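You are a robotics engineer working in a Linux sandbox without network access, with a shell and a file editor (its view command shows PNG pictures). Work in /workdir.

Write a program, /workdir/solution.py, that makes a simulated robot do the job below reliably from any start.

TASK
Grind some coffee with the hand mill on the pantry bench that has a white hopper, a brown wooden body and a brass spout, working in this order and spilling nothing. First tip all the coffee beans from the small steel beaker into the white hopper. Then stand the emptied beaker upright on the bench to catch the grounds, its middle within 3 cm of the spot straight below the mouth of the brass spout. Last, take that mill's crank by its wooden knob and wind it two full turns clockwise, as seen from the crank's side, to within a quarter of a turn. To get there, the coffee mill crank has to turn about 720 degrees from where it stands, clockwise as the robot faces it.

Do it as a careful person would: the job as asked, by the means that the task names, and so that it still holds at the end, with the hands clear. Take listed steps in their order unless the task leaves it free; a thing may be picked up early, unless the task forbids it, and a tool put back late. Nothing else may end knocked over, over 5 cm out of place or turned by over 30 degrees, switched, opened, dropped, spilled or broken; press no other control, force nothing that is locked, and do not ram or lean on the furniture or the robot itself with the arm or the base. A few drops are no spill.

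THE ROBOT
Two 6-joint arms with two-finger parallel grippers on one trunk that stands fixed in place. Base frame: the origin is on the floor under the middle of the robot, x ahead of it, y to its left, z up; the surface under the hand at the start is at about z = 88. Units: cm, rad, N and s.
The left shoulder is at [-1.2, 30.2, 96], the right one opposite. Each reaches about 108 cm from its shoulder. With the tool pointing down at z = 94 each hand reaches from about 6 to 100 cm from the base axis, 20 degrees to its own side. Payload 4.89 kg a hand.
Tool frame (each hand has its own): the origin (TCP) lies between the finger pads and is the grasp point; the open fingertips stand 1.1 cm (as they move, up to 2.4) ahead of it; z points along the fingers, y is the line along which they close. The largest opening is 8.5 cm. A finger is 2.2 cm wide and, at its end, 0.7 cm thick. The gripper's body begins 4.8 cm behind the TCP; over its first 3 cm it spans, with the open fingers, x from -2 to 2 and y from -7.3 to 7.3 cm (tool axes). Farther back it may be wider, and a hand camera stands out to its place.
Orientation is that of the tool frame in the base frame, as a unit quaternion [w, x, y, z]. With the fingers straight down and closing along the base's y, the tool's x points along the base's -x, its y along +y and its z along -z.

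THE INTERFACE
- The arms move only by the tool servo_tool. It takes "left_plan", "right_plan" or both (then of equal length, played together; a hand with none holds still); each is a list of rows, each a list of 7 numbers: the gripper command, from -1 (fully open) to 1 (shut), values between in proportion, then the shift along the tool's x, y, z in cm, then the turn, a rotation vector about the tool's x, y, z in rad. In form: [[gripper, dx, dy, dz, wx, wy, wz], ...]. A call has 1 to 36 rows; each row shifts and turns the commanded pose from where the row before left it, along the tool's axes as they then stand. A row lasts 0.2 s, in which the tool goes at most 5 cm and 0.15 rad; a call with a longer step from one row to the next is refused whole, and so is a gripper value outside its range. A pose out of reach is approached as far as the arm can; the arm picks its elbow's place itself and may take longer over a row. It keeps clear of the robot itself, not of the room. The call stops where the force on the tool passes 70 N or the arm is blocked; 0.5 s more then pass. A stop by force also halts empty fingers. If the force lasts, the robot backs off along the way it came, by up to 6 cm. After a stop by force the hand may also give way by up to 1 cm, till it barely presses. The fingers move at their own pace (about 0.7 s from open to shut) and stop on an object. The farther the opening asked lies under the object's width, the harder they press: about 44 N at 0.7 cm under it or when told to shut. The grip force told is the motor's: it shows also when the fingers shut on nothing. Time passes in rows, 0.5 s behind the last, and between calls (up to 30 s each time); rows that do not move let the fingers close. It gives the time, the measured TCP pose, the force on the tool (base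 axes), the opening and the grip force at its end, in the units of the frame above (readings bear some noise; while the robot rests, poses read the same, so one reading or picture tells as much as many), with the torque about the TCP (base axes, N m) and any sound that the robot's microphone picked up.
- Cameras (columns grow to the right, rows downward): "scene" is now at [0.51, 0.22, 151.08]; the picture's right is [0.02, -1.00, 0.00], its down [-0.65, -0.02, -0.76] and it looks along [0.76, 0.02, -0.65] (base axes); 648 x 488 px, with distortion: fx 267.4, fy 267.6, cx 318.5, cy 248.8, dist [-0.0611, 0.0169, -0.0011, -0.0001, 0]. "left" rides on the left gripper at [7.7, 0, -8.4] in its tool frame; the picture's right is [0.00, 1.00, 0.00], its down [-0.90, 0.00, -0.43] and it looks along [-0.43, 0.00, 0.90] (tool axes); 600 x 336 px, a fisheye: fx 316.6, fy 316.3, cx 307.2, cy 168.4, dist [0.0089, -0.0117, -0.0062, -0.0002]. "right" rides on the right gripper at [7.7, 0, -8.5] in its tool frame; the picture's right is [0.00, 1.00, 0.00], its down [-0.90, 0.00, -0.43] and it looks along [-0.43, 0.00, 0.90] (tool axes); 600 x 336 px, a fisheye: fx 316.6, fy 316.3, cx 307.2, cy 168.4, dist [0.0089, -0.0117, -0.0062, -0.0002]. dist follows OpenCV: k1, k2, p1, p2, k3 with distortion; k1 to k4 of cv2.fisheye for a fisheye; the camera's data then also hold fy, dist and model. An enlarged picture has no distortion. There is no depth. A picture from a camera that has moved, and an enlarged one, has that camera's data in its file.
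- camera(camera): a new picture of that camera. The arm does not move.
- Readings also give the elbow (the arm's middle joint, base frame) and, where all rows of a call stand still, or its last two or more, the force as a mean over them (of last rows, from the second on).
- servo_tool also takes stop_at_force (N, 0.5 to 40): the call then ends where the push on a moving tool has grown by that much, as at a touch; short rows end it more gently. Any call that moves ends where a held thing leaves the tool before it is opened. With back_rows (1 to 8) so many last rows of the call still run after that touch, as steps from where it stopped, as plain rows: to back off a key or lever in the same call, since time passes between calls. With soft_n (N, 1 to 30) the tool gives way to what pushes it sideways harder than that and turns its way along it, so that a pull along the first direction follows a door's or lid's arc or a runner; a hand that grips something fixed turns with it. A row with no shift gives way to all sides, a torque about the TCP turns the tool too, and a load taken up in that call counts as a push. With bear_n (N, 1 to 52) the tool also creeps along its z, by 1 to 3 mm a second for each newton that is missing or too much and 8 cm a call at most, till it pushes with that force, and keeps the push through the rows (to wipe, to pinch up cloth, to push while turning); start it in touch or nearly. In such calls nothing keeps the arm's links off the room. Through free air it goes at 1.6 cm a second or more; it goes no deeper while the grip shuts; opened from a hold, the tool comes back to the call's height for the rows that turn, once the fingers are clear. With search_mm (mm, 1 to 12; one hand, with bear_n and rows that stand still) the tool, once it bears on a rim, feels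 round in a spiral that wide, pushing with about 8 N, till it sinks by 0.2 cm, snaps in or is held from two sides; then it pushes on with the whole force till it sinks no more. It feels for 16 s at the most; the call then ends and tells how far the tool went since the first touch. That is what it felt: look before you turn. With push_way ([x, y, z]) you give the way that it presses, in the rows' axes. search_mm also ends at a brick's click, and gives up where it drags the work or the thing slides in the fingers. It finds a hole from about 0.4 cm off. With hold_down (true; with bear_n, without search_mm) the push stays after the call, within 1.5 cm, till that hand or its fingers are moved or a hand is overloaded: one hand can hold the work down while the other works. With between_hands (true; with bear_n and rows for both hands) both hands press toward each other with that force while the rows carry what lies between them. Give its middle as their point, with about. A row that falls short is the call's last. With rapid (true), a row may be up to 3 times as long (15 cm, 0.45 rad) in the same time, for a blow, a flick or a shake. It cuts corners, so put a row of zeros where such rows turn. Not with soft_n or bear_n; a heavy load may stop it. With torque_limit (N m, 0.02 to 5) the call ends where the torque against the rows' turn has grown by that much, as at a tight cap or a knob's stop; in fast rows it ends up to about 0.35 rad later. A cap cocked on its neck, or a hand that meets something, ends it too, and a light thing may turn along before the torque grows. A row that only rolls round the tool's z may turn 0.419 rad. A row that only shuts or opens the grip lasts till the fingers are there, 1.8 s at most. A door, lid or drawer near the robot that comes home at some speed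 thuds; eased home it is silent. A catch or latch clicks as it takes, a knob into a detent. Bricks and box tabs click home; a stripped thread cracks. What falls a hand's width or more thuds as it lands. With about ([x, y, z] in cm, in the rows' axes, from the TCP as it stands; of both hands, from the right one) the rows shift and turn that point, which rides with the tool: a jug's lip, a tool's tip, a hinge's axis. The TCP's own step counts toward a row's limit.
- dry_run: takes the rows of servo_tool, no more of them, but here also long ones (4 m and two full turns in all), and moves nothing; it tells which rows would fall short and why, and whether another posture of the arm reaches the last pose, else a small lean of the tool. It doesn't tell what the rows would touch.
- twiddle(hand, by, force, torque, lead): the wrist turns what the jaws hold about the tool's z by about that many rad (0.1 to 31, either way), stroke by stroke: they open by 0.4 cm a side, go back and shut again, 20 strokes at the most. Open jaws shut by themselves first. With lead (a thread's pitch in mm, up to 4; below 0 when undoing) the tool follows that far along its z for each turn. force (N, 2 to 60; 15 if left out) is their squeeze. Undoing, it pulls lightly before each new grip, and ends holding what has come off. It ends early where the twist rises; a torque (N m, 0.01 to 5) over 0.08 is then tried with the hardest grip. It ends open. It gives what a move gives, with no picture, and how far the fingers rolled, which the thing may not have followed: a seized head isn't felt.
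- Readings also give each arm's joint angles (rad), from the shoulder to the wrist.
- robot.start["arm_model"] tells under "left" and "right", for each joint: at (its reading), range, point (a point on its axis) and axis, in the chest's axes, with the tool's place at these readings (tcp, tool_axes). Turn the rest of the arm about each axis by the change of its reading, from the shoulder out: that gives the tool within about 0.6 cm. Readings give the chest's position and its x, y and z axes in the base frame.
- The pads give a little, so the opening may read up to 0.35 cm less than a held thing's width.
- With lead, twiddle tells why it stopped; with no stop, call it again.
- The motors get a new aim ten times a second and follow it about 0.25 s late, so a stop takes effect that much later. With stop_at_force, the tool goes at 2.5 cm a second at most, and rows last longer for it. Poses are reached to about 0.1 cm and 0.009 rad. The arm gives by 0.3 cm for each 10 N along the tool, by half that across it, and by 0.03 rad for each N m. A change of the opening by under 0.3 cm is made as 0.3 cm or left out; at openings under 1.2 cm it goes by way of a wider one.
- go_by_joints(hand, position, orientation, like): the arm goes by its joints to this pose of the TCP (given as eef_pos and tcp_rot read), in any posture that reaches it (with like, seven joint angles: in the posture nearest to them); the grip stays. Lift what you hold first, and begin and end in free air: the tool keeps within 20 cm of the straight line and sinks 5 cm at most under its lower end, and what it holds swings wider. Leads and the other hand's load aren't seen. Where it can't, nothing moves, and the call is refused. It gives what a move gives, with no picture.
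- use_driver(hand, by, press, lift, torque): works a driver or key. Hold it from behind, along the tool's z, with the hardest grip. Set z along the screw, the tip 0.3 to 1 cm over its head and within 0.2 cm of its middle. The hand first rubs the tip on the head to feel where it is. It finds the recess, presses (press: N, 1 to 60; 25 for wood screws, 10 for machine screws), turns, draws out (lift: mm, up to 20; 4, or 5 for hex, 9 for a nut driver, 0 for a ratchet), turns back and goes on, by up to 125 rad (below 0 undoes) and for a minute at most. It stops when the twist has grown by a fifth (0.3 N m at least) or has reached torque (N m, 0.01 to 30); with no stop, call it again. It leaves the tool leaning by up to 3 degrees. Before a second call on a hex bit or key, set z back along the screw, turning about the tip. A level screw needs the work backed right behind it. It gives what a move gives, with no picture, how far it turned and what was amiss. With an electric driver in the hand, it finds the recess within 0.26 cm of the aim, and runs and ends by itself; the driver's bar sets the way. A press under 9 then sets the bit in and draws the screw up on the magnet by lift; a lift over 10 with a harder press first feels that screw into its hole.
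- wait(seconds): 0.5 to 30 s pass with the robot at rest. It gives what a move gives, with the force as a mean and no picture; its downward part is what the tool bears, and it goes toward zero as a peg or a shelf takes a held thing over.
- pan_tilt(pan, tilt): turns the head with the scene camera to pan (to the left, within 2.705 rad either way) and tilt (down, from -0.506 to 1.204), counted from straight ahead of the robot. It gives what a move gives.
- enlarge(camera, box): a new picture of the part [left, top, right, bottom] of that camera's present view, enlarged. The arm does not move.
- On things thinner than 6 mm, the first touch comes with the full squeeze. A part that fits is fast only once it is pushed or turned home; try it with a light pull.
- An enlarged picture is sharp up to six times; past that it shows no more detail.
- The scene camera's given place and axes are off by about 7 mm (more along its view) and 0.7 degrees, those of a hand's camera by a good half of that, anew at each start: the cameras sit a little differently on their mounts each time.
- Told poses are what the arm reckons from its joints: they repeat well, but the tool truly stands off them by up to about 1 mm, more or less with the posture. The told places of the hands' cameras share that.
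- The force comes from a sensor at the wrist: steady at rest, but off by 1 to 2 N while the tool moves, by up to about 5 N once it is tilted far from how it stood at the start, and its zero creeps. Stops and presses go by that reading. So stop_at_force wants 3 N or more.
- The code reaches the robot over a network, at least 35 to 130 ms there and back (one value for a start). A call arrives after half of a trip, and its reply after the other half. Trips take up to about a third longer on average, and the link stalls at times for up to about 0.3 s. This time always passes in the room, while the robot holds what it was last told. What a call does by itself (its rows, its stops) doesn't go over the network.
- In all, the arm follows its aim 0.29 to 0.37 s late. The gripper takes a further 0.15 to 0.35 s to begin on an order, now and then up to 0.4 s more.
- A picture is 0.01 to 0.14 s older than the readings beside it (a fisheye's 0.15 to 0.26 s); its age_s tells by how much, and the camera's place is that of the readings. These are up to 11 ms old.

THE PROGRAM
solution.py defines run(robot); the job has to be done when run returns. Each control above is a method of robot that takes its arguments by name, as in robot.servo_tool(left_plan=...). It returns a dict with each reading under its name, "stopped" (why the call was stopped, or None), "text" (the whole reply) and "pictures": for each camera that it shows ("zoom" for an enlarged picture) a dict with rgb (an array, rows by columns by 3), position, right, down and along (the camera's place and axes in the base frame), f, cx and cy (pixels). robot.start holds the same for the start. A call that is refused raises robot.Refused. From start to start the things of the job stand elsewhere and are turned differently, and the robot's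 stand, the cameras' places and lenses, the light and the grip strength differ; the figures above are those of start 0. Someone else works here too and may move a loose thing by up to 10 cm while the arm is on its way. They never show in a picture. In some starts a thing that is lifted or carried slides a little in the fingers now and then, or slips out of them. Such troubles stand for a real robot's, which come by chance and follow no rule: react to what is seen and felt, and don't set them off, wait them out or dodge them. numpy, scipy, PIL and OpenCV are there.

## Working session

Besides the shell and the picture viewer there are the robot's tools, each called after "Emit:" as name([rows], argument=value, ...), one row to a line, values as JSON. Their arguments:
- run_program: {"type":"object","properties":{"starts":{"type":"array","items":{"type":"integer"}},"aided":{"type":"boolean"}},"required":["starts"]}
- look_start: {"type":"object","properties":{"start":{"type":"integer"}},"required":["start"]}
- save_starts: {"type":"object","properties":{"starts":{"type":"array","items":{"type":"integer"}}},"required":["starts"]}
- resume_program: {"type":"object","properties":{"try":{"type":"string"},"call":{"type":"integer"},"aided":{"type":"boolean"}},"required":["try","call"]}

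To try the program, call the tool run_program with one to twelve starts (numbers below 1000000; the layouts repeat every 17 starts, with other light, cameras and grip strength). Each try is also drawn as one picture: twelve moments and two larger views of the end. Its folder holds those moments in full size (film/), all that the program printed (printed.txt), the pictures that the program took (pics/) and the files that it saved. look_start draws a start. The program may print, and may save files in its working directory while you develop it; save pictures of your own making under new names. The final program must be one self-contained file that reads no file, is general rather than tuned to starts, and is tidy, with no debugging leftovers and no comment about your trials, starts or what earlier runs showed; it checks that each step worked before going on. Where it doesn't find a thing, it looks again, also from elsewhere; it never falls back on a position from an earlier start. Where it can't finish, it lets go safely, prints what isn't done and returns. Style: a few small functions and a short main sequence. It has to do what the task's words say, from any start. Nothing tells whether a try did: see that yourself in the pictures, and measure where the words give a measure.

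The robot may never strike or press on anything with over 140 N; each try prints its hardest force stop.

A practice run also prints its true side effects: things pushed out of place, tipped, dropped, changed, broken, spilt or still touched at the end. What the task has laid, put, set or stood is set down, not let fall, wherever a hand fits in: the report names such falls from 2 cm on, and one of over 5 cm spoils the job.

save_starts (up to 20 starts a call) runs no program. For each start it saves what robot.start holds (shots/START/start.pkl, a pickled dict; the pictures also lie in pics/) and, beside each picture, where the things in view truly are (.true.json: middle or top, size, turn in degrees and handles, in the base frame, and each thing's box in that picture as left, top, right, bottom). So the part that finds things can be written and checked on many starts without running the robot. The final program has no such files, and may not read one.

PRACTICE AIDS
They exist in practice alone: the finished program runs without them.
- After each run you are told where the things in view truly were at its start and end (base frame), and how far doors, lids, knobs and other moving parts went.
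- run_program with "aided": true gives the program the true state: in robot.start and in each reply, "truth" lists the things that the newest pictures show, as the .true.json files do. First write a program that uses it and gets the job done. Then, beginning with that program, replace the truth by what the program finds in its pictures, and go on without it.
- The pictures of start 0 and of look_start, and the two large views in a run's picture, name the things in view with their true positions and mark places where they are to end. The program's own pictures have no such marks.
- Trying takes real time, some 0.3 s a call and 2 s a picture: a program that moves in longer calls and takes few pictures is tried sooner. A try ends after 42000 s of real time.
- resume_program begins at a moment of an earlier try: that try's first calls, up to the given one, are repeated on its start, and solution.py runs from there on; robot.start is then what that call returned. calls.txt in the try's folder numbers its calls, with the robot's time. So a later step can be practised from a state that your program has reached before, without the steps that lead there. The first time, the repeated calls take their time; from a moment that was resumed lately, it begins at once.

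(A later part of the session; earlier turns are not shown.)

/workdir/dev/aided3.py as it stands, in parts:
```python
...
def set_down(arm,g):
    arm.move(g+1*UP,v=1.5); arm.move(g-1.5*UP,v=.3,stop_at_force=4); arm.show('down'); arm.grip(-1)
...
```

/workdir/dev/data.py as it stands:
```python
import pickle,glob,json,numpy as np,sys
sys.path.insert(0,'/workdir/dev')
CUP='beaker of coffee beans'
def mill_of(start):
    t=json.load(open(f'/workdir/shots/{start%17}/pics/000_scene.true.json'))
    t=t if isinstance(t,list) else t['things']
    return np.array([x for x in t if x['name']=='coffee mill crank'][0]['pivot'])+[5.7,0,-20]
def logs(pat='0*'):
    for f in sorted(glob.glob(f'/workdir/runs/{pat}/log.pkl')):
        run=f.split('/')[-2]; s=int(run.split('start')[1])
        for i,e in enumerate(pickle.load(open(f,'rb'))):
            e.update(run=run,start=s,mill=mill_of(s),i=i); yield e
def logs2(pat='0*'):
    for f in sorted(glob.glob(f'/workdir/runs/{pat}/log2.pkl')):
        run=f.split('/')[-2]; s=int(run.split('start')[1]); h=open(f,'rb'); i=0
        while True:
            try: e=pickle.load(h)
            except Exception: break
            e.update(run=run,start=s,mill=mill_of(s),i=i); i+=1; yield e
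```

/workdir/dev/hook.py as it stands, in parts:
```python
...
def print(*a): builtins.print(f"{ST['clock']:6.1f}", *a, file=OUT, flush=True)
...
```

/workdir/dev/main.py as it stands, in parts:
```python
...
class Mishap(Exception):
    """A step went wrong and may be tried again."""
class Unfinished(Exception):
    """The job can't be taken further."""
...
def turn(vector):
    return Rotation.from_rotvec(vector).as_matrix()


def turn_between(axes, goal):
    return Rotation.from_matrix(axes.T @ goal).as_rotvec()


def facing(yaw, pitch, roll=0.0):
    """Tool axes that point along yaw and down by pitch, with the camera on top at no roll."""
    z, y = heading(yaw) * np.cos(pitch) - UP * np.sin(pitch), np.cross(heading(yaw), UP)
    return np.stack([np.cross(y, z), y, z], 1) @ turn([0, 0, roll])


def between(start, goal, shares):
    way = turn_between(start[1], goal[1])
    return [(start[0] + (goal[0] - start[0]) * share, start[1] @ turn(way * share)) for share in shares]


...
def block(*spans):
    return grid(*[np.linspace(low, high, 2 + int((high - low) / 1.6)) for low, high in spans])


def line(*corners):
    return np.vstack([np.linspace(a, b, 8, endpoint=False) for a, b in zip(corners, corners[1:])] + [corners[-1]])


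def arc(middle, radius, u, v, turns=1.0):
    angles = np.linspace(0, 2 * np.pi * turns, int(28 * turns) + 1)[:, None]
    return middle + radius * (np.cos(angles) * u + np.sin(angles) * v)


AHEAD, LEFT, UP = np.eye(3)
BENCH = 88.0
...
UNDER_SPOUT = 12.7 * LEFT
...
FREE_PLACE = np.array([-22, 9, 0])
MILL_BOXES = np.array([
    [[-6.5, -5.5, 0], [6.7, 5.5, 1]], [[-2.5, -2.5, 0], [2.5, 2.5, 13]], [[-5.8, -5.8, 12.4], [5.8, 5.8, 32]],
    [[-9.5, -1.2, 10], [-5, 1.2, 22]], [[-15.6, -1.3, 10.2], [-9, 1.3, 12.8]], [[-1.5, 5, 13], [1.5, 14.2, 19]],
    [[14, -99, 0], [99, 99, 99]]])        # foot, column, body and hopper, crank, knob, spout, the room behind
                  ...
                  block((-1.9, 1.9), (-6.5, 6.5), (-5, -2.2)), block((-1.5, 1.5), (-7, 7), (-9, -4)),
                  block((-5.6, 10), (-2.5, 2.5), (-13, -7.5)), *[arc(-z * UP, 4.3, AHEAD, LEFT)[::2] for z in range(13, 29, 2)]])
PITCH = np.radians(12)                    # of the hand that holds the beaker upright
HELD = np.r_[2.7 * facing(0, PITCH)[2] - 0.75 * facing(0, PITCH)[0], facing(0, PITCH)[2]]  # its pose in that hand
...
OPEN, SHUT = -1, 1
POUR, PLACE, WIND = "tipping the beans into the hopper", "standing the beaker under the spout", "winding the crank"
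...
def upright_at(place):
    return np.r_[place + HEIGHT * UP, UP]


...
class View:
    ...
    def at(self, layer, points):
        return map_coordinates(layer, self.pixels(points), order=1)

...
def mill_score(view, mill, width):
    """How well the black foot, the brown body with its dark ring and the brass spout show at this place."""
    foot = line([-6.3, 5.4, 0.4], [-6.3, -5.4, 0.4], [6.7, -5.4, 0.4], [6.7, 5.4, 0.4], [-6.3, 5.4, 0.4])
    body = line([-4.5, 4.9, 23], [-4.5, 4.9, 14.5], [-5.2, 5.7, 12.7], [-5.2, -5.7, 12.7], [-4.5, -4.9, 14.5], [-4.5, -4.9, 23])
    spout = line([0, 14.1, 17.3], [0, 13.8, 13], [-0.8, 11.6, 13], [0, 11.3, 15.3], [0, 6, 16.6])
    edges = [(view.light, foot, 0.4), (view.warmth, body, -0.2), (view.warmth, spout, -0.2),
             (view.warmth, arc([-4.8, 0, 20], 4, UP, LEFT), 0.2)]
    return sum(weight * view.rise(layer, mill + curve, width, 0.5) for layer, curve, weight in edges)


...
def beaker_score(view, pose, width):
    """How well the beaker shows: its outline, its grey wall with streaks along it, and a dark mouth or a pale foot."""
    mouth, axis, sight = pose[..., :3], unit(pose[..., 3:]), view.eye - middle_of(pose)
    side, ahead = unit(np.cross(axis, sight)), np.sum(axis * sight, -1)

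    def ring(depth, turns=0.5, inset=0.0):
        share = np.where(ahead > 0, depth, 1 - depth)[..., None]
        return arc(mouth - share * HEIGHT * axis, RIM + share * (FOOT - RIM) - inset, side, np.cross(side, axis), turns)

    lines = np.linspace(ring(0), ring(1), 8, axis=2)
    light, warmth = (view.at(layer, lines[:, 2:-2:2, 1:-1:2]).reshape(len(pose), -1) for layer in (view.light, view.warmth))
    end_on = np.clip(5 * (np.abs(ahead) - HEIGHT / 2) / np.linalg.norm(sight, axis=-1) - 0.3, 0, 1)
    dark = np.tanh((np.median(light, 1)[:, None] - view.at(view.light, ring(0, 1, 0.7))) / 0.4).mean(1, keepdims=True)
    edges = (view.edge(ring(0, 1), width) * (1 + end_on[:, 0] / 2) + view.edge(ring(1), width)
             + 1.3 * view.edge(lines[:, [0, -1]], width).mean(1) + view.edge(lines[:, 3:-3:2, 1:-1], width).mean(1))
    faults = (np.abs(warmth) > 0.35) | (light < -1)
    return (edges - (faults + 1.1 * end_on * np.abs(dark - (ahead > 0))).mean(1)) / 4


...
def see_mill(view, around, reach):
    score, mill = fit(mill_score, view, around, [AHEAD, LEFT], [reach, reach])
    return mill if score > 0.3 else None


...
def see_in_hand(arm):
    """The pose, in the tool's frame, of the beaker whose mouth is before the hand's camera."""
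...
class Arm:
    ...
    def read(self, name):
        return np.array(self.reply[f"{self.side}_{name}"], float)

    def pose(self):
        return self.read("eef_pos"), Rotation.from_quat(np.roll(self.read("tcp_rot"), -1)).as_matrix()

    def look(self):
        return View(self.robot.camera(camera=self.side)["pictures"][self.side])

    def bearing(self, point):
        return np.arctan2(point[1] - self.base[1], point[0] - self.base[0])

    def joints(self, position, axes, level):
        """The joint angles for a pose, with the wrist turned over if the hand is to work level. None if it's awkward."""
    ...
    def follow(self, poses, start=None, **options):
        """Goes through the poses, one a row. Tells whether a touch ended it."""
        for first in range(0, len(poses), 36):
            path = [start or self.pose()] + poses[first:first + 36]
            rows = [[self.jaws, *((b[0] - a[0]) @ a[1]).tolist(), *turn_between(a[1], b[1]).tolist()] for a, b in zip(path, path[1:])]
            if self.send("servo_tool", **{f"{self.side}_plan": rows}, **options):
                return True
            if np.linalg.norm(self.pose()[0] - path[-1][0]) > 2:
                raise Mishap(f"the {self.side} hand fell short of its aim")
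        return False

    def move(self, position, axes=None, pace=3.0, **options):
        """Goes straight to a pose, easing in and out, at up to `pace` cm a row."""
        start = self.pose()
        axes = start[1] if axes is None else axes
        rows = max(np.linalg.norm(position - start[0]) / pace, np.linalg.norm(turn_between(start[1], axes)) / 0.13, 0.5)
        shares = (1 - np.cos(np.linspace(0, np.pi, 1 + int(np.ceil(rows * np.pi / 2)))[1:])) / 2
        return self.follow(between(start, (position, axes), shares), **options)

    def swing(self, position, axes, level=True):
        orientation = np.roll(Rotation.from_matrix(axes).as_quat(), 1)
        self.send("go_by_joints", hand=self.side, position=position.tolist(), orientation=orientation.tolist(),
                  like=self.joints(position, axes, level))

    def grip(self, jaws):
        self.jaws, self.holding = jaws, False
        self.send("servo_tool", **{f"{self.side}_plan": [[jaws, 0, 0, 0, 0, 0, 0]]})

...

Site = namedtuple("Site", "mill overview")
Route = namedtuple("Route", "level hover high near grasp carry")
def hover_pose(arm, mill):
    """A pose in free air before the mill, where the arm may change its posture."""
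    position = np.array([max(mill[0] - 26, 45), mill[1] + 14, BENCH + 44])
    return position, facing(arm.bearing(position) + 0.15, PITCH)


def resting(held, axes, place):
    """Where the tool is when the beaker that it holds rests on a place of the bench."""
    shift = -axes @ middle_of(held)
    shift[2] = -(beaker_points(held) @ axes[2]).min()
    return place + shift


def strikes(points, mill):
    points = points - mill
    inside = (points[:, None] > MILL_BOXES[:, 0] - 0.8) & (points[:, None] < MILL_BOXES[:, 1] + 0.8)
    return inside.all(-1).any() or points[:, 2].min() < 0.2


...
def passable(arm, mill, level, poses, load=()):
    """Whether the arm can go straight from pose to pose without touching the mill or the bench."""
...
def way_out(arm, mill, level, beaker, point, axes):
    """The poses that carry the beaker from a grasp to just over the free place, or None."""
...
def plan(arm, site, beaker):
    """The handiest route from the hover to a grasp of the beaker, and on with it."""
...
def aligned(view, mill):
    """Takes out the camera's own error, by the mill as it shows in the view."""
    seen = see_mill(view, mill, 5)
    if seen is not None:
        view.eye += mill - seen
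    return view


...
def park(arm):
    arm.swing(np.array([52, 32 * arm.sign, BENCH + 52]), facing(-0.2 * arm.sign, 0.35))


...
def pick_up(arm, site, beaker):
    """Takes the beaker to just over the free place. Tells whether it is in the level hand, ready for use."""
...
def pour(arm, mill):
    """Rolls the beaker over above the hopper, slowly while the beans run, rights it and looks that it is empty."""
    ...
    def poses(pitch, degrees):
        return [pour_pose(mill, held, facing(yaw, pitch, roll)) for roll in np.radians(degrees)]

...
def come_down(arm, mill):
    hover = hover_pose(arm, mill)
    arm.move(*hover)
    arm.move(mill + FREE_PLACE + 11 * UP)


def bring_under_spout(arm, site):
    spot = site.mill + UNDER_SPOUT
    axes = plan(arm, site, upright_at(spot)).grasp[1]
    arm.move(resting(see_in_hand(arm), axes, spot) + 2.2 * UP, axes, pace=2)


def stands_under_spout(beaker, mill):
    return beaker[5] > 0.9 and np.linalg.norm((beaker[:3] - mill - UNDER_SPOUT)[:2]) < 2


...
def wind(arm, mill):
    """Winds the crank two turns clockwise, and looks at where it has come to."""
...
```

```bash
cd /workdir && cat -n dev/main.py | sed -n 360,720p
```

```text
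   360	def resting(held, axes, place):
   361	    """Where the tool is when the beaker that it holds rests on a place of the bench."""
   362	    shift = -axes @ middle_of(held)
   363	    shift[2] = -(beaker_points(held) @ axes[2]).min()
   364	    return place + shift
   365	
   366	
   367	def strikes(points, mill):
   368	    points = points - mill
   369	    inside = (points[:, None] > MILL_BOXES[:, 0] - 0.8) & (points[:, None] < MILL_BOXES[:, 1] + 0.8)
   370	    return inside.all(-1).any() or points[:, 2].min() < 0.2
   371	
   372	
   373	def crowding(points, overview):
   374	    """How many of the points may lie within the coloured things on the bench; the lowest count most."""
   375	    coloured = [np.abs(overview.at(overview.warmth, p)) > 0.6 for p in (points, points * [1, 1, 0] + (BENCH + 1) * UP)]
   376	    return np.sum(coloured[0] * coloured[1] * np.exp((BENCH + 4 - points[:, 2]) / 2))
   377	
   378	
   379	def grasps(arm, beaker):
   380	    """Ways to take the beaker as it rests: how roundabout each is, whether the hand is level, and the tool's pose."""
   381	    axis, middle, out = unit(beaker[3:]), middle_of(beaker), arm.bearing(beaker)
   382	    for swerve in np.radians(np.arange(-180, 180, 15)):
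   383	        if axis[2] > 0.5:
   384	            axes = facing(out + swerve, PITCH)
   385	            yield 3 * abs(swerve - 0.1) - 10, True, (beaker[:3] - axes @ HELD[:3], axes)
   386	            for pitch in (np.pi / 2, 1.0):
   387	                yield abs(wrap(swerve, np.pi)) - 3 * pitch + 5, False, (middle + 1.8 * UP, facing(out + swerve, pitch))
   388	        elif axis[2] < -0.5:
   389	            yield abs(wrap(swerve, np.pi)), False, (middle + 2 * UP, facing(out + swerve, LEANING))
   390	    if abs(axis[2]) < 0.5:
   391	        for side, pitch, bank in grid([0, np.pi], [LEANING, *np.arange(0.5, 2, 0.18)], np.arange(-0.64, 0.65, 0.16)):
   392	            axes = turn(bank * axis) @ facing(np.arctan2(axis[1], axis[0]) + side, pitch)
   393	            point = middle + 1.7 * axis * np.clip(-3 * axes[:, 2] @ axis, -1, 1)
   394	            depth = min(0.3, (point[2] + (HAND @ axes[2]).min() - BENCH - 0.35) / np.cos(bank))
   395	            if depth > -0.9:
   396	                cost = 6 * abs(bank) + abs(np.cos(pitch)) - 3 * (side == 0 and pitch == LEANING)
   397	                yield cost, False, (point - depth * turn(bank * axis) @ UP, axes)
   398	
   399	
   400	def passable(arm, mill, level, poses, load=()):
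   401	    """Whether the arm can go straight from pose to pose without touching the mill or the bench."""
   402	    body, last = np.vstack([HAND, *load]), None
   403	    for start, goal in zip(poses, poses[1:]):
   404	        for position, axes in between(start, goal, np.linspace(0, 1, 14)):
   405	            joints = arm.joints(position, axes, level)
   406	            if joints is None or abs(joints[-1] - (last or joints)[-1]) > 1 or strikes(position + body @ axes.T, mill):
   407	                return False
   408	            last = joints
   409	    return True
   410	
   411	
   412	def end_poses(place, held, axes):
   413	    """Ways to set the held beaker on a place: upright if it can be, else with its mouth toward the robot."""
   414	    pitches = np.arctan2(-held[5], held[3]) + np.arange(4) * np.pi / 2
   415	    ends = [facing(yaw, pitch) for yaw, pitch in grid(np.radians(np.arange(0, 360, 20)), pitches[np.sin(pitches) > 0.4])]
   416	    ends.sort(key=lambda end: end @ held[3:] @ [1, 0, -5] + 0.3 * np.linalg.norm(turn_between(axes, end)))
   417	    return [(resting(held, end, place) + UP / 2, end) for end in ends]
   418	
   419	
   420	def way_out(arm, mill, level, beaker, point, axes):
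   421	    """The poses that carry the beaker from a grasp to just over the free place, or None."""
   422	    place, held = mill + FREE_PLACE, np.r_[(beaker[:3] - point) @ axes, unit(beaker[3:]) @ axes]
   423	    load, upright = [beaker_points(held)], facing(arm.bearing(place) + 0.2, PITCH)
   424	    over = resting(held, upright if level else axes, place) + 5 * UP, upright if level else axes
   425	    for shift in (5 * UP, 1.5 * UP, 0.7 * UP - 10 * AHEAD):
   426	        lifted = point + shift, axes
   427	        if passable(arm, mill, level, [(point + UP / 2, axes), lifted, over], load):
   428	            if level:
   429	                return [lifted, over]
   430	            for rest, end in end_poses(place, held, axes):
   431	                if passable(arm, mill, level, [(rest, end), (rest + 2.5 * UP, end), over], load):
   432	                    return [lifted, over, (rest + 2.5 * UP, end)]
   433	
   434	
   435	def plan(arm, site, beaker):
   436	    """The handiest route from the hover to a grasp of the beaker, and on with it."""
   437	    hover, there = hover_pose(arm, site.mill), np.linalg.norm((middle_of(beaker) - site.mill - FREE_PLACE)[:2]) < 4
   438	    options = [(cost - 99 * (level and there) + crowding(pose[0] + HAND @ pose[1].T, site.overview), level, pose)
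   439	               for cost, level, pose in grasps(arm, beaker)]
   440	    for _, level, (point, axes) in sorted(options, key=lambda option: option[0]):
   441	        near = point + (5.3 * UP - 8 * axes[:, 2] if level else -10 * axes[:, 2])
   442	        way_in = [hover if level else (hover[0], axes), (near + 15 * UP, axes), (near, axes), (point, axes)]
   443	        carry = passable(arm, site.mill, level, way_in[::-1]) and way_out(arm, site.mill, level, beaker, point, axes)
   444	        if carry:
   445	            return Route(level, *way_in, carry)
   446	    raise Unfinished("the hand can't get at the beaker")
   447	
   448	
   449	# ---------------------------------------------------------------- finding
   450	
   451	def find_mill(robot):
   452	    """Gives the mill's place and the head camera's view in which it was found."""
   453	    picture = robot.start["pictures"]["scene"]
   454	    for pan in (0, 0.6, -0.6, None):
   455	        view = View(picture)
   456	        mill = see_mill(view, np.array([70, 0, BENCH]), 45)
   457	        if mill is not None:
   458	            return mill, view
   459	        if pan is not None:
   460	            robot.pan_tilt(pan=pan, tilt=0.7)
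   461	            picture = robot.camera(camera="scene")["pictures"]["scene"]
   462	    raise Unfinished("the mill wasn't found")
   463	
   464	
   465	def aligned(view, mill):
   466	    """Takes out the camera's own error, by the mill as it shows in the view."""
   467	    seen = see_mill(view, mill, 5)
   468	    if seen is not None:
   469	        view.eye += mill - seen
   470	    return view
   471	
   472	
   473	def survey(robot, left, right):
   474	    """Clears the view, and finds the mill: first with the head, then more exactly with the left hand's camera."""
   475	    mill, overview = find_mill(robot)
   476	    right.move(np.array([32, -42, BENCH + 52]))
   477	    left.swing(*hover_pose(left, mill))
   478	    seen = see_mill(left.look(), mill, 5)
   479	    if seen is None:
   480	        raise Unfinished("the mill isn't seen from the hand")
   481	    return Site(seen, aligned(overview, seen))
   482	
   483	
   484	def park(arm):
   485	    arm.swing(np.array([52, 32 * arm.sign, BENCH + 52]), facing(-0.2 * arm.sign, 0.35))
   486	
   487	
   488	def views_of_bench(robot, arm, mill):
   489	    place = mill + FREE_PLACE
   490	    park(arm)
   491	    robot.pan_tilt(pan=float(np.arctan2(place[1], place[0])), tilt=0.8)
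   492	    wide = View(robot.camera(camera="scene")["pictures"]["scene"])
   493	    rows, columns = wide.pixels(mill + grid([-36, 6], [-16, 38], [0, 24]))
   494	    height, width = wide.light.shape
   495	    box = [max(columns.min(), 0), max(rows.min(), 0), min(columns.max(), width), min(rows.max(), height)]
   496	    yield View(robot.enlarge(camera="scene", box=[int(edge) for edge in box])["pictures"]["zoom"])
   497	    yield wide
   498	    for yaw in (-0.7, -0.2):
   499	        arm.move(np.array([max(place[0] - 10, 40), place[1] + 10, BENCH + 42]), facing(yaw, 0.6))
   500	        yield arm.look()
   501	
   502	
   503	def find_beaker(robot, arm, mill):
   504	    """Looks from one place after another till the beaker shows plainly; else takes the best sighting."""
   505	    sightings = []
   506	    for view in views_of_bench(robot, arm, mill):
   507	        sightings.append(see_beaker(aligned(view, mill), upright_at(mill + FREE_PLACE), 32))
   508	        if sightings[-1][0] > PLAIN:
   509	            break
   510	    score, beaker = max(sightings, key=lambda found: found[0])
   511	    if score < LIKELY:
   512	        raise Unfinished("the beaker wasn't found")
   513	    return beaker
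   514	
   515	
   516	# ---------------------------------------------------------------- the beaker
   517	
   518	def approach(arm, site, beaker):
   519	    """Brings the open fingers before the beaker, following it if it is seen elsewhere. Gives the route to take it."""
   520	    route = plan(arm, site, beaker)
   521	    for _ in range(3):
   522	        arm.swing(*route.hover, route.level)
   523	        arm.move(*route.high)
   524	        arm.move(*route.near)
   525	        score, beaker = see_beaker(arm.look(), beaker, 12)
   526	        if score < LIKELY:
   527	            break
   528	        last, route = route, plan(arm, site, beaker)
   529	        if last.level == route.level and np.linalg.norm(turn_between(last.near[1], route.near[1])) < 0.6 and np.linalg.norm(last.near[0] - route.near[0]) < 6:
   530	            arm.move(*route.near)
   531	            return route
   532	        arm.move(*last.high)
   533	        arm.move(*last.hover)
   534	    raise Mishap("the beaker isn't where it was seen")
   535	
   536	
   537	def pick_up(arm, site, beaker):
   538	    """Takes the beaker to just over the free place. Tells whether it is in the level hand, ready for use."""
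   539	    route = approach(arm, site, beaker)
   540	    arm.move(*route.grasp, pace=0.8, stop_at_force=10)
   541	    if np.linalg.norm(arm.pose()[0] - route.grasp[0]) > 1.2:
   542	        raise Mishap("the hand met something on its way to the beaker")
   543	    if route.level and np.linalg.norm((see_in_hand(arm) - HELD)[:3]) > 1.5:
   544	        raise Mishap("the beaker isn't between the fingers")
   545	    arm.close_on(2 * RIM - 0.25)
   546	    for pose in route.carry:
   547	        arm.move(*pose, pace=2)
   548	    return route.level
   549	
   550	
   551	def pour_pose(mill, held, axes):
   552	    """The tool's pose that has the beaker's lip just over the hopper, with the hand and the beaker clear of its rim."""
   553	    axis = axes @ held[3:]
   554	    flow = unit(axis * [1, 1, 0])
   555	    lip = axes @ held[:3] + RIM * np.cross(np.cross(UP, flow), axis)
   556	    body = np.vstack([HAND @ axes.T - lip, -np.linspace(0, HEIGHT, 30)[:, None] * axis]) - 1.2 * flow
   557	    beyond = np.maximum(0, np.hypot(body[:, 0], body[:, 1]) - HOPPER_RADIUS - 0.4)
   558	    height = max(1.2, (0.8 - body[:, 2] - 2 * beyond).max())
   559	    return mill + HOPPER + height * UP - 1.2 * flow - lip, axes
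   560	
   561	
   562	def pour(arm, mill):
   563	    """Rolls the beaker over above the hopper, slowly while the beans run, rights it and looks that it is empty."""
   564	    held, yaw = see_in_hand(arm), arm.bearing(mill)
   565	
   566	    def poses(pitch, degrees):
   567	        return [pour_pose(mill, held, facing(yaw, pitch, roll)) for roll in np.radians(degrees)]
   568	
   569	    pitches = [p for p in np.radians(np.arange(25, -16, -5)) if all(arm.joints(*pose, True) for pose in poses(p, [30, 60, 90, 120]))]
   570	    if not pitches:
   571	        raise Unfinished("the hopper is out of reach")
   572	    arm.move(*hover_pose(arm, mill))
   573	    arm.move(*poses(pitches[0], [30])[0], pace=2)
   574	    for _ in range(2):
   575	        for first, last, step in ((30, 75, 3), (75, 100, 1.5), (100, 120, 0.75), (120, 145, 1.5)):
   576	            held = see_in_hand(arm) if first <= 100 else held
   577	            arm.follow(poses(pitches[0], np.arange(first + step, last + 0.01, step)))
   578	        arm.follow(poses(pitches[0], np.arange(140, 29, -5)))
   579	        if not holds_beans(arm):
   580	            return
   581	    raise Unfinished("beans stay in the beaker")
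   582	
   583	
   584	def come_down(arm, mill):
   585	    hover = hover_pose(arm, mill)
   586	    arm.move(*hover)
   587	    arm.move(mill + FREE_PLACE + 11 * UP)
   588	
   589	
   590	def bring_under_spout(arm, site):
   591	    spot = site.mill + UNDER_SPOUT
   592	    axes = plan(arm, site, upright_at(spot)).grasp[1]
   593	    arm.move(resting(see_in_hand(arm), axes, spot) + 2.2 * UP, axes, pace=2)
   594	
   595	
   596	def stands_under_spout(beaker, mill):
   597	    return beaker[5] > 0.9 and np.linalg.norm((beaker[:3] - mill - UNDER_SPOUT)[:2]) < 2
   598	
   599	
   600	def let_go(arm, mill):
   601	    """Sets down what the left hand holds, opens it and takes it up out of the way."""
   602	    if arm.holding and arm.pose()[0][2] > BENCH + 14:
   603	        come_down(arm, mill)
   604	    if arm.holding:
   605	        arm.move(np.array([*arm.pose()[0][:2], BENCH]), pace=0.4, stop_at_force=4)
   606	    if arm.jaws != OPEN or arm.pose()[0][2] < BENCH + 40:
   607	        arm.grip(OPEN)
   608	        position = arm.pose()[0] - 9 * arm.pose()[1][:, 2]
   609	        arm.move(position, pace=1.5)
   610	        arm.move(np.array([*position[:2], max(position[2], BENCH + 28)]))
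   611	        arm.move(hover_pose(arm, mill)[0])
   612	
   613	
   614	def fill_and_place(robot, arm, site, to_do):
   615	    """Pours the beans and stands the beaker under the spout, going on from wherever each round leaves it."""
   616	    for _ in range(16):
   617	        try:
   618	            let_go(arm, site.mill)
   619	            beaker = find_beaker(robot, arm, site.mill)
   620	            if POUR not in to_do and stands_under_spout(beaker, site.mill):
   621	                return
   622	            if pick_up(arm, site, beaker):
   623	                if POUR in to_do:
   624	                    pour(arm, site.mill)
   625	                    to_do.remove(POUR)
   626	                    come_down(arm, site.mill)
   627	                bring_under_spout(arm, site)
   628	        except Mishap as mishap:
   629	            print(f"Trying again: {mishap}")
   630	    raise Unfinished("the beaker kept getting away")
   631	
   632	
   633	# ---------------------------------------------------------------- the crank
   634	
   635	def look_at_crank(arm, mill):
   636	    """Gives the hub's place and the crank's angle, as seen from before the mill."""
   637	    arm.move(mill + HUB - 12 * AHEAD + 4 * UP, facing(0, 0))
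   638	    view = arm.look()
   639	    seen = see_mill(view, mill, 3)
   640	    hub = (mill if seen is None else (mill + 2 * seen) / 3) + HUB
   641	    score, pose = fit(knob_score, view, np.r_[hub, 0], [[0, 0, 0, 0.05]], [63])
   642	    if score < 0.3:
   643	        raise Mishap("the knob isn't seen")
   644	    return hub, pose[3]
   645	
   646	
   647	def wind_strokes(arm, hub, angle, goal):
   648	    """Takes the knob and winds it to the goal, rolling the hand back for a new grip at each half turn. Yields the angle reached."""
   649	    roll = wrap(angle, np.pi)
   650	    arm.move(hub + knob_at(angle) - 7 * AHEAD, facing(0, 0, roll))
   651	    if arm.move(hub + knob_at(angle), pace=0.8, stop_at_force=10):
   652	        raise Mishap("the hand met something on its way to the knob")
   653	    while angle < goal - 0.02:
   654	        idle, aim = arm.read("ft_force"), arm.pose()
   655	        arm.close_on(2.5)
   656	        while (sweep := min(np.pi / 4, np.pi / 2 - roll, goal - angle)) > 0.01:
   657	            poses = [(hub + knob_at(angle + a), facing(0, 0, roll + a)) for a in np.linspace(0, sweep, 10)[1:]]
   658	            arm.follow(poses, start=aim)
   659	            aim, angle, roll, outward = poses[-1], angle + sweep, roll + sweep, unit(knob_at(angle + sweep))
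   660	            hub = hub + 0.01 * ((arm.read("ft_force") - idle) @ outward) * outward
   661	            yield angle
   662	        arm.grip(-0.3)
   663	        if angle < goal - 0.02:
   664	            arm.send("servo_tool", **{f"{arm.side}_plan": [[arm.jaws, 0, 0, 0, 0, 0, -np.pi / 12]] * 12})
   665	            roll -= np.pi
   666	
   667	
   668	def back_off(arm):
   669	    arm.grip(OPEN)
   670	    arm.move(arm.pose()[0] - 7 * AHEAD, pace=1.5)
   671	
   672	
   673	def wind(arm, mill):
   674	    """Winds the crank two turns clockwise, and looks at where it has come to."""
   675	    hover = np.array([max(mill[0] - 27, 42), mill[1] - 10, BENCH + 42]), facing(0.2, 0.2)
   676	    arm.swing(*hover)
   677	    hub, angle = look_at_crank(arm, mill)
   678	    goal = angle + 4 * np.pi
   679	    for _ in range(4):
   680	        try:
   681	            for angle in wind_strokes(arm, hub, angle, goal):
   682	                pass
   683	        except Mishap as mishap:
   684	            print(f"Trying again: {mishap}")
   685	        back_off(arm)
   686	        hub, seen = look_at_crank(arm, mill)
   687	        angle += wrap(seen - angle)
   688	        if abs(angle - goal) < 0.4:
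   689	            return arm.move(*hover)
   690	    raise Unfinished(f"the crank stands {np.degrees(goal - angle):.0f} degrees short")
   691	
   692	
   693	def run(robot):
   694	    left, right, to_do, site = Arm(robot, "left"), Arm(robot, "right"), [POUR, PLACE, WIND], None
   695	    try:
   696	        site = survey(robot, left, right)
   697	        fill_and_place(robot, left, site, to_do)
   698	        to_do.remove(PLACE)
   699	        wind(right, site.mill)
   700	        park(right)
   701	        to_do = [PLACE]
   702	        fill_and_place(robot, left, site, to_do)
   703	    except (Mishap, Unfinished) as trouble:
   704	        print(f"Stopped because {trouble}. Not done: {', '.join(to_do)}.")
   705	        if site:
   706	            with suppress(Mishap):
   707	                let_go(left, site.mill)
```

```bash
cd /workdir && cat dev/t11.py && cat dev/t4.py && cat dev/hook.py && cat dev/brief.sh && nproc && ls runs | tail -20
```

```text
import sys; sys.path.insert(0,'dev')
from t4 import *
from multiprocessing import Pool
S={s:setup(s) for s in (0,3,5,9,10,13)}
def one(k):
    rng=np.random.default_rng(k); arm,site=S[rng.choice(list(S))]
    while True:
        rel=np.array([rng.normal(-12,7),rng.normal(10,8),0]); ps=[g for g,w in postures(site.mill+rel)]; u=rng.random()
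        g=ps[0] if u<.25 else ps[1] if u<.29 else ps[2+rng.integers(24)]
        P=beaker_points(g)-site.mill
        if not ((np.abs(P[:,0])<6.5)&(np.abs(P[:,1])<5.5)&(P[:,2]<4)).any() and not(abs(rel[0])<8 and abs(rel[1])<7): break
    t=time.time(); i=info(arm,site,g); return rel[:2].round(0),'U' if g[5]>.9 else 'D' if g[5]<-.9 else round(np.degrees(np.arctan2(g[4],g[3]))),i,time.time()-t,site.mill[0]
if __name__=='__main__':
    with Pool(2) as P: R=P.map(one,range(800))
    X=[r for r in R if r[2]=='NONE']; print(len(X)/len(R),'direct',np.mean([r[2][1]=='+' for r in R]),'max t',max(r[3] for r in R))
    print(' '.join(f'{int(r[0][0])},{int(r[0][1])}:{r[1]}' for r in sorted(X,key=lambda r:r[0][1])))
import sys,time; sys.path.insert(0,'dev')
from data import *; import main as M; from main import *
np.set_printoptions(precision=2,suppress=True,linewidth=200)
class Rb: pass
def setup(s):
    r=Rb(); r.start=pickle.load(open(f'shots/{s}/start.pkl','rb')); m=mill_of(s)
    return Arm(r,'left'),Site(m,aligned(View(r.start['pictures']['scene']),m))
def result(arm,site,b):
    try: r=plan(arm,site,b)
    except Unfinished: return None,None
    return r,r.carry[-1][1]@r.grasp[1].T@unit(b[3:])
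def info(arm,site,b):
    r,a=result(arm,site,b)
    if r is None: return 'NONE'
    z=r.grasp[1][:,2]; y=r.grasp[1][:,1]; yaw=np.arctan2(y[0],-y[1])
    return f"{'L' if r.level else 'T'}{'+' if a[2]>.9 else '-'} dyaw {np.degrees(wrap(yaw-arm.bearing(b))):4.0f} lift {(r.carry[0][0]-r.grasp[0])[2]:.0f} crowd {crowding(r.grasp[0]+HAND@r.grasp[1].T,site.overview):.1f}"
if __name__=='__main__':
  for s in range(17):
    arm,site=setup(s); t=time.time(); sc,b=see_beaker(site.overview,site.mill+FREE_PLACE,32)
    T=json.load(open(f'shots/{s}/pics/000_scene.true.json')); T=T if isinstance(T,list) else T['things']; c=[x for x in T if x['name']==CUP][0]['centre']
    print(s,round(sc,2),(middle_of(b)-c)[:2],info(arm,site,b),'| free',info(arm,site,np.r_[site.mill+FREE_PLACE+HEIGHT*UP,UP]),'| spot',info(arm,site,np.r_[site.mill+UNDER_SPOUT+HEIGHT*UP,UP]),round(time.time()-t,1))


# ======================= practice only =======================
import builtins, inspect, pickle, traceback
np.set_printoptions(precision=2, suppress=True, linewidth=200)
OUT = open("out.txt", "w"); LOGF = open("log2.pkl", "wb"); ST = {"clock": 0}
CUP = "beaker of coffee beans"
def print(*a): builtins.print(f"{ST['clock']:6.1f}", *a, file=OUT, flush=True)
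class Proxy:
    def __init__(s, robot): s.r = robot; s.start = robot.start; s.Refused = robot.Refused; ST["clock"] = robot.start["clock"]; ST["truth"] = {t["name"]: t for t in robot.start.get("truth", [])}
    def __getattr__(s, name):
        def call(**k):
            r = getattr(s.r, name)(**k); ST["clock"] = r.get("clock", ST["clock"]); ST["reply"] = r if "left_eef_pos" in r else ST.get("reply", s.start); q = ST["reply"]
            who = [f.function for f in inspect.stack(0)[1:7] if f.function not in ("look", "send", "follow", "move", "<genexpr>")]
            if r.get("stopped"): print("STOP", who[0], r["stopped"][:90], np.array(r["left_eef_pos"]), np.array(r["right_eef_pos"]))
            if name in ("camera", "enlarge"):
                ST["truth"] = {t["name"]: t for t in r.get("truth", [])}; cam = "zoom" if name == "enlarge" else k["camera"]; h = "right" if cam == "right" else "left"
                pickle.dump(dict(tag=who[0], who=who, cam=cam, pic=r["pictures"][cam], truth=ST["truth"], clock=ST["clock"], p=np.array(q[h + "_eef_pos"]),
                                 R=Rotation.from_quat(np.roll(q[h + "_tcp_rot"], -1)).as_matrix(), opening=q[h + "_opening"]), LOGF); LOGF.flush()
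            return r
        return call
def kind(b): return "none" if b is None else ("U" if b[5] > .9 else "D" if b[5] < -.9 else "L%d" % np.degrees(np.arctan2(b[4], b[3]))) + " " + str(middle_of(b))
def wrapf(name, show):
    f = globals()[name]
    def g(*a, **k):
        r = f(*a, **k); t = show(r, *a)
        if t: print(name, inspect.stack(0)[1].function, t)
        return r
    globals()[name] = g
def tcup(): t = ST["truth"].get(CUP); return "" if t is None else f"| true {t['centre']} tilt {t['tilt']} yaw {t['yaw']}"
wrapf("see_beaker", lambda r, v, *a: f"{kind(r[1])} {r[0]:.2f} {tcup()}")
def _plan(r, arm, site, b):
    z = r.grasp[1][:, 2]; end = r.carry[-1][1] @ r.grasp[1].T @ unit(b[3:])
    if r.level and b[5] > .9: return None
    return f"level {r.level} at {r.grasp[0] - site.mill} z {z} bank {r.grasp[1][2, 1]:.2f} shift {r.carry[0][0] - r.grasp[0]} end z {r.carry[-1][1][:, 2]} axis {end}"
wrapf("plan", _plan)
def _beans(r, arm):
    held, view, (position, axes) = see_in_hand(arm), arm.look(), arm.pose()
    inside = np.vstack([arc(held[:3], radius, LEFT, np.cross(held[3:], LEFT)) for radius in (0.8, 1.6, 2.4)])
    return f"{r} {view.at(view.warmth, position + inside @ axes.T).mean():.2f} slide {held - HELD}"
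wrapf("holds_beans", _beans)
wrapf("survey", lambda r, *a: f"{r.mill} true {ST['truth'].get('coffee mill crank', {}).get('pivot', np.zeros(3)) + np.array([5.7, 0, -20])}")
wrapf("look_at_crank", lambda r, *a: f"{r[0]} {np.degrees(r[1]):.0f} | true {[ST['truth'].get('coffee mill crank', {}).get(k) for k in ('pivot', 'now')]}")
_ws = wind_strokes
def wind_strokes(arm, *a):
    F = []
    for x in _ws(arm, *a): F.append(int(np.linalg.norm(arm.read("ft_force")))); yield x
    print("crank forces", F)
_run = run
def run(robot):
    try: _run(Proxy(robot))
    except Exception: print(traceback.format_exc())
    print("end")
#!/bin/bash
for r in "$@"; do echo "== $r"; grep -v "STOP let_go" runs/$r/out.txt | sed -e 's/see_beaker //; s/plan approach/  plan/; s/level False/T/; s/level True/LEVEL/; s/  */ /g; s/stopped in row//' | cut -c1-170; done
2
010_start8
010_start9
011_start0
011_start3
011_start8
011_start9
012_start0
012_start3
012_start8
012_start9
013_start1
013_start3
014_start1
014_start3
015_start1
015_start5
016_start0
016_start3
016_start8
016_start9
```

```bash
cd /workdir && cp dev/main.py dev/main_v3.py && python - <<'EOF'
import re
s=open('dev/main.py').read()
def rep(a,b,n=1):
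    global s
    assert s.count(a)>=1,(a,s.count(a))
    if n==1: assert s.count(a)==1,(a,s.count(a))
    s=s.replace(a,b)
rep('''Site = namedtuple("Site", "mill overview")''','''Site = namedtuple("Site", "mill overview margin", defaults=[0.8])''')
rep('''def strikes(points, mill):
    points = points - mill
    inside = (points[:, None] > MILL_BOXES[:, 0] - 0.8) & (points[:, None] < MILL_BOXES[:, 1] + 0.8)
''','''def strikes(points, site):
    points = points - site.mill
    inside = (points[:, None] > MILL_BOXES[:, 0] - site.margin) & (points[:, None] < MILL_BOXES[:, 1] + site.margin)
''')
rep('def passable(arm, mill, level','def passable(arm, site, level')
rep('strikes(position + body @ axes.T, mill)','strikes(position + body @ axes.T, site)')
rep('def way_out(arm, mill, level','def way_out(arm, site, level')
rep('place, held = mill + FREE_PLACE, np.r_','place, held = site.mill + FREE_PLACE, np.r_')
rep('passable(arm, mill, level','passable(arm, site, level',2)
rep('''way_in[::-1]) and way_out(arm, site.mill, level''','''way_in[::-1]) and way_out(arm, site, level''')
rep('passable(arm, site.mill, level','passable(arm, site, level')
rep('''            return Route(level, *way_in, carry)
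    raise Unfinished''','''            return Route(level, *way_in, carry)
    if site.margin > 0:
        return plan(arm, site._replace(margin=0), beaker)
    raise Unfinished''')
open('dev/main.py','w').write(s)
EOF
time python dev/t11.py
```

```text
0.01625 direct 0.66125 max t 0.5843377113342285
3,-15:0 -9,-7:U -11,-5:U -13,-1:-30 -10,-1:U -10,0:U 13,9:150 9,9:D 9,11:-165 1,11:30 2,12:15 -1,13:-135 4,14:15
real	0m30.498s
user	0m59.305s
sys	0m0.085s
```

```bash
cd /workdir && python - <<'EOF'
s=open('dev/main.py').read()
def rep(a,b):
    global s
    assert s.count(a)==1,(a,s.count(a))
    s=s.replace(a,b)
rep('''    left.swing(*hover_pose(left, mill))
    seen = see_mill(left.look(), mill, 5)
    if seen is None:
        raise Unfinished("the mill isn't seen from the hand")
    return Site(seen, aligned(overview, seen))
''','''    position, axes = hover_pose(left, mill)
    left.swing(position, axes)
    for other_axes in (facing(left.bearing(position) + yaw, 0.5) for yaw in (-0.1, 0.4, 0.15)):
        seen = see_mill(left.look(), mill, 5)
        if seen is not None:
            return Site(seen, aligned(overview, seen))
        left.move(position, other_axes)
    raise Unfinished("the mill isn't seen from the hand")
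''')
rep('''def bring_under_spout(arm, site):
    spot = site.mill + UNDER_SPOUT
    axes = plan(arm, site, upright_at(spot)).grasp[1]
    arm.move(resting(see_in_hand(arm), axes, spot) + 2.2 * UP, axes, pace=2)
''','''def set_down(arm):
    if not arm.move(np.array([*arm.pose()[0][:2], BENCH]), pace=0.4, stop_at_force=4):
        raise Mishap("the beaker didn't come to rest")
    arm.grip(OPEN)


def stand_under_spout(arm, site):
    spot = site.mill + UNDER_SPOUT
    axes = plan(arm, site, upright_at(spot)).grasp[1]
    arm.move(resting(see_in_hand(arm), axes, spot) + 2.2 * UP, axes, pace=2)
    set_down(arm)
''')
rep('''def stands_under_spout(beaker, mill):
    return beaker[5] > 0.9 and np.linalg.norm((beaker[:3] - mill - UNDER_SPOUT)[:2]) < 2
''','''def is_under_spout(beaker, mill):
    return beaker[5] > 0.9 and np.linalg.norm((beaker[:3] - mill - UNDER_SPOUT)[:2]) < 2.3
''')
rep('''    if arm.holding:
        arm.move(np.array([*arm.pose()[0][:2], BENCH]), pace=0.4, stop_at_force=4)
    if arm.jaws != OPEN or arm.pose()[0][2] < BENCH + 40:
        arm.grip(OPEN)
        position''','''    if arm.holding:
        set_down(arm)
    if arm.jaws != OPEN:
        arm.grip(OPEN)
    if arm.pose()[0][2] < BENCH + 40:
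        position''')
rep('''            if POUR not in to_do and stands_under_spout(beaker, site.mill):
                return
            if pick_up(arm, site, beaker):
                if POUR in to_do:
                    pour(arm, site.mill)
                    to_do.remove(POUR)
                    come_down(arm, site.mill)
                bring_under_spout(arm, site)
''','''            if PLACE not in to_do and is_under_spout(beaker, site.mill):
                return
            to_do.add(PLACE)
            if pick_up(arm, site, beaker):
                if POUR in to_do:
                    pour(arm, site.mill)
                    to_do.remove(POUR)
                    come_down(arm, site.mill)
                stand_under_spout(arm, site)
                to_do.remove(PLACE)
''')
rep('''Arm(robot, "right"), [POUR, PLACE, WIND], None''','''Arm(robot, "right"), {POUR, PLACE, WIND}, None''')
rep('''        to_do.remove(PLACE)
        wind(right, site.mill)
        park(right)
        to_do = [PLACE]
''','''        wind(right, site.mill)
        to_do.remove(WIND)
        park(right)
''')
rep('''        print(f"Stopped because {trouble}. Not done: {', '.join(to_do)}.")''','''        print(f"Stopped because {trouble}. Not done:", [step for step in (POUR, PLACE, WIND) if step in to_do])''')
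open('dev/main.py','w').write(s)
EOF
sed -n '/^def let_go/,/^# ---.*the crank/p' dev/main.py; awk 'length>125{print FILENAME": "FNR": "length}' dev/main.py
```

```text
def let_go(arm, mill):
    """Sets down what the left hand holds, opens it and takes it up out of the way."""
    if arm.holding and arm.pose()[0][2] > BENCH + 14:
        come_down(arm, mill)
    if arm.holding:
        set_down(arm)
    if arm.jaws != OPEN:
        arm.grip(OPEN)
    if arm.pose()[0][2] < BENCH + 40:
        position = arm.pose()[0] - 9 * arm.pose()[1][:, 2]
        arm.move(position, pace=1.5)
        arm.move(np.array([*position[:2], max(position[2], BENCH + 28)]))
        arm.move(hover_pose(arm, mill)[0])


def fill_and_place(robot, arm, site, to_do):
    """Pours the beans and stands the beaker under the spout, going on from wherever each round leaves it."""
    for _ in range(16):
        try:
            let_go(arm, site.mill)
            beaker = find_beaker(robot, arm, site.mill)
            if PLACE not in to_do and is_under_spout(beaker, site.mill):
                return
            to_do.add(PLACE)
            if pick_up(arm, site, beaker):
                if POUR in to_do:
                    pour(arm, site.mill)
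                    to_do.remove(POUR)
                    come_down(arm, site.mill)
                stand_under_spout(arm, site)
                to_do.remove(PLACE)
        except Mishap as mishap:
            print(f"Trying again: {mishap}")
    raise Unfinished("the beaker kept getting away")


# ---------------------------------------------------------------- the crank
dev/main.py: 86: 129
dev/main.py: 177: 128
dev/main.py: 317: 134
dev/main.py: 534: 158
dev/main.py: 574: 133
dev/main.py: 663: 132
```

```bash
cd /workdir && python - <<'EOF'
s=open('dev/main.py').read()
def rep(a,b):
    global s
    assert s.count(a)==1,(a,s.count(a))
    s=s.replace(a,b)
rep('''def set_down(arm):
    if not arm.move(np.array([*arm.pose()[0][:2], BENCH]), pace=0.4, stop_at_force=4):
        raise Mishap("the beaker didn't come to rest")
''','''def set_down(arm):
    """Lowers the held beaker till the bench bears it, and opens the hand."""
    arm.move(np.array([*arm.pose()[0][:2], BENCH]), pace=0.4, stop_at_force=4)
''')
rep('''    if arm.jaws != OPEN:
        arm.grip(OPEN)
    if arm.pose()[0][2] < BENCH + 40:
        position''','''    if arm.jaws != OPEN or arm.pose()[0][2] < BENCH + 40:
        arm.grip(OPEN)
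        position''')
rep('''    for _ in range(16):
        try:
''','''    placed = PLACE not in to_do
    to_do.add(PLACE)
    for _ in range(16):
        try:
''')
rep('''            if PLACE not in to_do and is_under_spout(beaker, site.mill):
                return
            to_do.add(PLACE)
''','''            if placed and is_under_spout(beaker, site.mill):
                return to_do.remove(PLACE)
            placed = False
''')
rep('''                stand_under_spout(arm, site)
                to_do.remove(PLACE)
''','''                stand_under_spout(arm, site)
                placed = True
''')
rep('''                  block((-5.6, 10), (-2.5, 2.5), (-13, -7.5)), *[arc(-z * UP, 4.3, AHEAD, LEFT)[::2] for z in range(13, 29, 2)]])''',
'''                  block((-5.6, 10), (-2.5, 2.5), (-13, -7.5)),
                  *[arc(-z * UP, 4.3, AHEAD, LEFT)[::2] for z in range(13, 29, 2)]])  # fingers, body, camera, wrist''')
rep('''    body = line([-4.5, 4.9, 23], [-4.5, 4.9, 14.5], [-5.2, 5.7, 12.7], [-5.2, -5.7, 12.7], [-4.5, -4.9, 14.5], [-4.5, -4.9, 23])''',
'''    body = line([-4.5, 4.9, 23], [-4.5, 4.9, 14.5], [-5.2, 5.7, 12.7],
                [-5.2, -5.7, 12.7], [-4.5, -4.9, 14.5], [-4.5, -4.9, 23])''')
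rep('''            rows = [[self.jaws, *((b[0] - a[0]) @ a[1]).tolist(), *turn_between(a[1], b[1]).tolist()] for a, b in zip(path, path[1:])]''',
'''            rows = [np.r_[self.jaws, (b[0] - a[0]) @ a[1], turn_between(a[1], b[1])].tolist()
                    for a, b in zip(path, path[1:])]''')
rep('''        if last.level == route.level and np.linalg.norm(turn_between(last.near[1], route.near[1])) < 0.6 and np.linalg.norm(last.near[0] - route.near[0]) < 6:''',
'''        shift, angle = distance(last.near, route.near)
        if last.level == route.level and shift < 6 and angle < 0.6:''')
rep('''def between(start, goal, shares):''','''def distance(start, goal):
    """How far one pose of the tool is shifted and turned from another."""
    return np.linalg.norm(goal[0] - start[0]), np.linalg.norm(turn_between(start[1], goal[1]))


def between(start, goal, shares):''')
rep('''        axes = start[1] if axes is None else axes
        rows = max(np.linalg.norm(position - start[0]) / pace, np.linalg.norm(turn_between(start[1], axes)) / 0.13, 0.5)
''','''        goal = position, start[1] if axes is None else axes
        shift, angle = distance(start, goal)
        rows = max(shift / pace, angle / 0.13, 0.5)
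''')
rep('between(start, (position, axes), shares), **options)','between(start, goal, shares), **options)')
rep('''    pitches = [p for p in np.radians(np.arange(25, -16, -5)) if all(arm.joints(*pose, True) for pose in poses(p, [30, 60, 90, 120]))]''',
'''    pitches = [pitch for pitch in np.radians(np.arange(25, -16, -5))
               if all(arm.joints(*pose, True) for pose in poses(pitch, [30, 60, 90, 120]))]''')
rep('''    """Takes the knob and winds it to the goal, rolling the hand back for a new grip at each half turn. Yields the angle reached."""''',
'''    """Winds the knob to the goal, rolling the hand back for a new grip at each half turn. Yields the angles reached."""''')
rep('''    light, warmth = (view.at(layer, lines[:, 2:-2:2, 1:-1:2]).reshape(len(pose), -1) for layer in (view.light, view.warmth))''',
'''    wall = lines[:, 2:-2:2, 1:-1:2].reshape(len(pose), -1, 3)
    light, warmth = view.at(view.light, wall), view.at(view.warmth, wall)''')
rep('''    hover = hover_pose(arm, mill)
    arm.move(*hover)
    arm.move(mill + FREE_PLACE + 11 * UP)''','''    arm.move(*hover_pose(arm, mill))
    arm.move(mill + FREE_PLACE + 11 * UP)''')
open('dev/main.py','w').write(s)
EOF
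awk 'length>122{print FILENAME": "FNR": "length}' dev/main.py; python -m pyflakes dev/main.py 2>&1 | head; sed -i 's/see_beaker(site.overview,site.mill+FREE_PLACE,32)/see_beaker(site.overview,upright_at(site.mill+FREE_PLACE),32)/' dev/t4.py; python dev/t4.py; cp dev/main.py solution.py
```

```text
dev/main.py: 241: 123
python3.13: No module named pyflakes
0 0.68 [-0.36  0.37] T+ dyaw -180 lift 5 crowd 0.0 | free L+ dyaw    0 lift 5 crowd 0.0 | spot L+ dyaw    0 lift 2 crowd 0.0 2.3
1 0.69 [-0.43  0.37] L+ dyaw   30 lift 5 crowd 0.7 | free L+ dyaw    0 lift 5 crowd 0.0 | spot L+ dyaw    0 lift 2 crowd 0.0 2.5
2 0.96 [ 0.67 -0.38] L+ dyaw   15 lift 5 crowd 0.1 | free L+ dyaw    0 lift 5 crowd 0.0 | spot L+ dyaw    0 lift 2 crowd 0.0 2.4
3 0.81 [-0.33  0.02] L+ dyaw    0 lift 5 crowd 0.0 | free L+ dyaw    0 lift 5 crowd 0.0 | spot L+ dyaw    0 lift 2 crowd 0.0 2.3
4 0.71 [-0.5  -0.25] L+ dyaw    0 lift 5 crowd 0.0 | free L+ dyaw    0 lift 5 crowd 0.0 | spot L+ dyaw    0 lift 2 crowd 0.0 2.4
5 0.75 [-0.6  -0.32] L+ dyaw   15 lift 5 crowd 0.0 | free L+ dyaw    0 lift 5 crowd 0.0 | spot L+ dyaw    0 lift 2 crowd 0.0 2.4
6 0.68 [-0.12  0.08] L+ dyaw    0 lift 5 crowd 0.0 | free L+ dyaw    0 lift 5 crowd 0.0 | spot L+ dyaw   15 lift 2 crowd 0.0 2.4
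7 0.75 [-0.92  0.23] L+ dyaw    0 lift 5 crowd 0.0 | free L+ dyaw    0 lift 5 crowd 0.0 | spot L+ dyaw    0 lift 2 crowd 0.0 2.5
8 0.73 [-0.97  0.08] L+ dyaw    0 lift 5 crowd 0.0 | free L+ dyaw    0 lift 5 crowd 0.0 | spot L+ dyaw    0 lift 2 crowd 0.0 2.4
9 0.76 [-1.12 -0.17] L+ dyaw    0 lift 5 crowd 0.0 | free L+ dyaw    0 lift 5 crowd 0.0 | spot L+ dyaw    0 lift 2 crowd 0.0 2.3
10 0.73 [-0.45  0.08] L+ dyaw   30 lift 5 crowd 0.0 | free L+ dyaw    0 lift 5 crowd 0.0 | spot L+ dyaw    0 lift 2 crowd 0.0 2.4
11 0.76 [ 0.3 -0.2] L+ dyaw    0 lift 5 crowd 0.0 | free L+ dyaw    0 lift 5 crowd 0.0 | spot L+ dyaw    0 lift 2 crowd 0.0 2.4
12 0.7 [ 0.65 -0.07] L+ dyaw    0 lift 5 crowd 0.0 | free L+ dyaw    0 lift 5 crowd 0.0 | spot L+ dyaw    0 lift 2 crowd 0.0 2.4
13 0.96 [-0.37  0.27] L+ dyaw    0 lift 5 crowd 0.4 | free L+ dyaw    0 lift 5 crowd 0.0 | spot L+ dyaw    0 lift 2 crowd 0.0 2.5
14 0.74 [-0.38  0.  ] L+ dyaw    0 lift 5 crowd 0.0 | free L+ dyaw    0 lift 5 crowd 0.0 | spot L+ dyaw    0 lift 2 crowd 0.0 2.4
15 0.68 [-0.72  0.03] L+ dyaw   15 lift 5 crowd 0.6 | free L+ dyaw    0 lift 5 crowd 0.0 | spot L+ dyaw    0 lift 2 crowd 0.0 2.4
16 0.69 [0.43 0.18] L+ dyaw   30 lift 5 crowd 0.0 | free L+ dyaw    0 lift 5 crowd 0.0 | spot L+ dyaw    0 lift 2 crowd 0.0 2.5
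```

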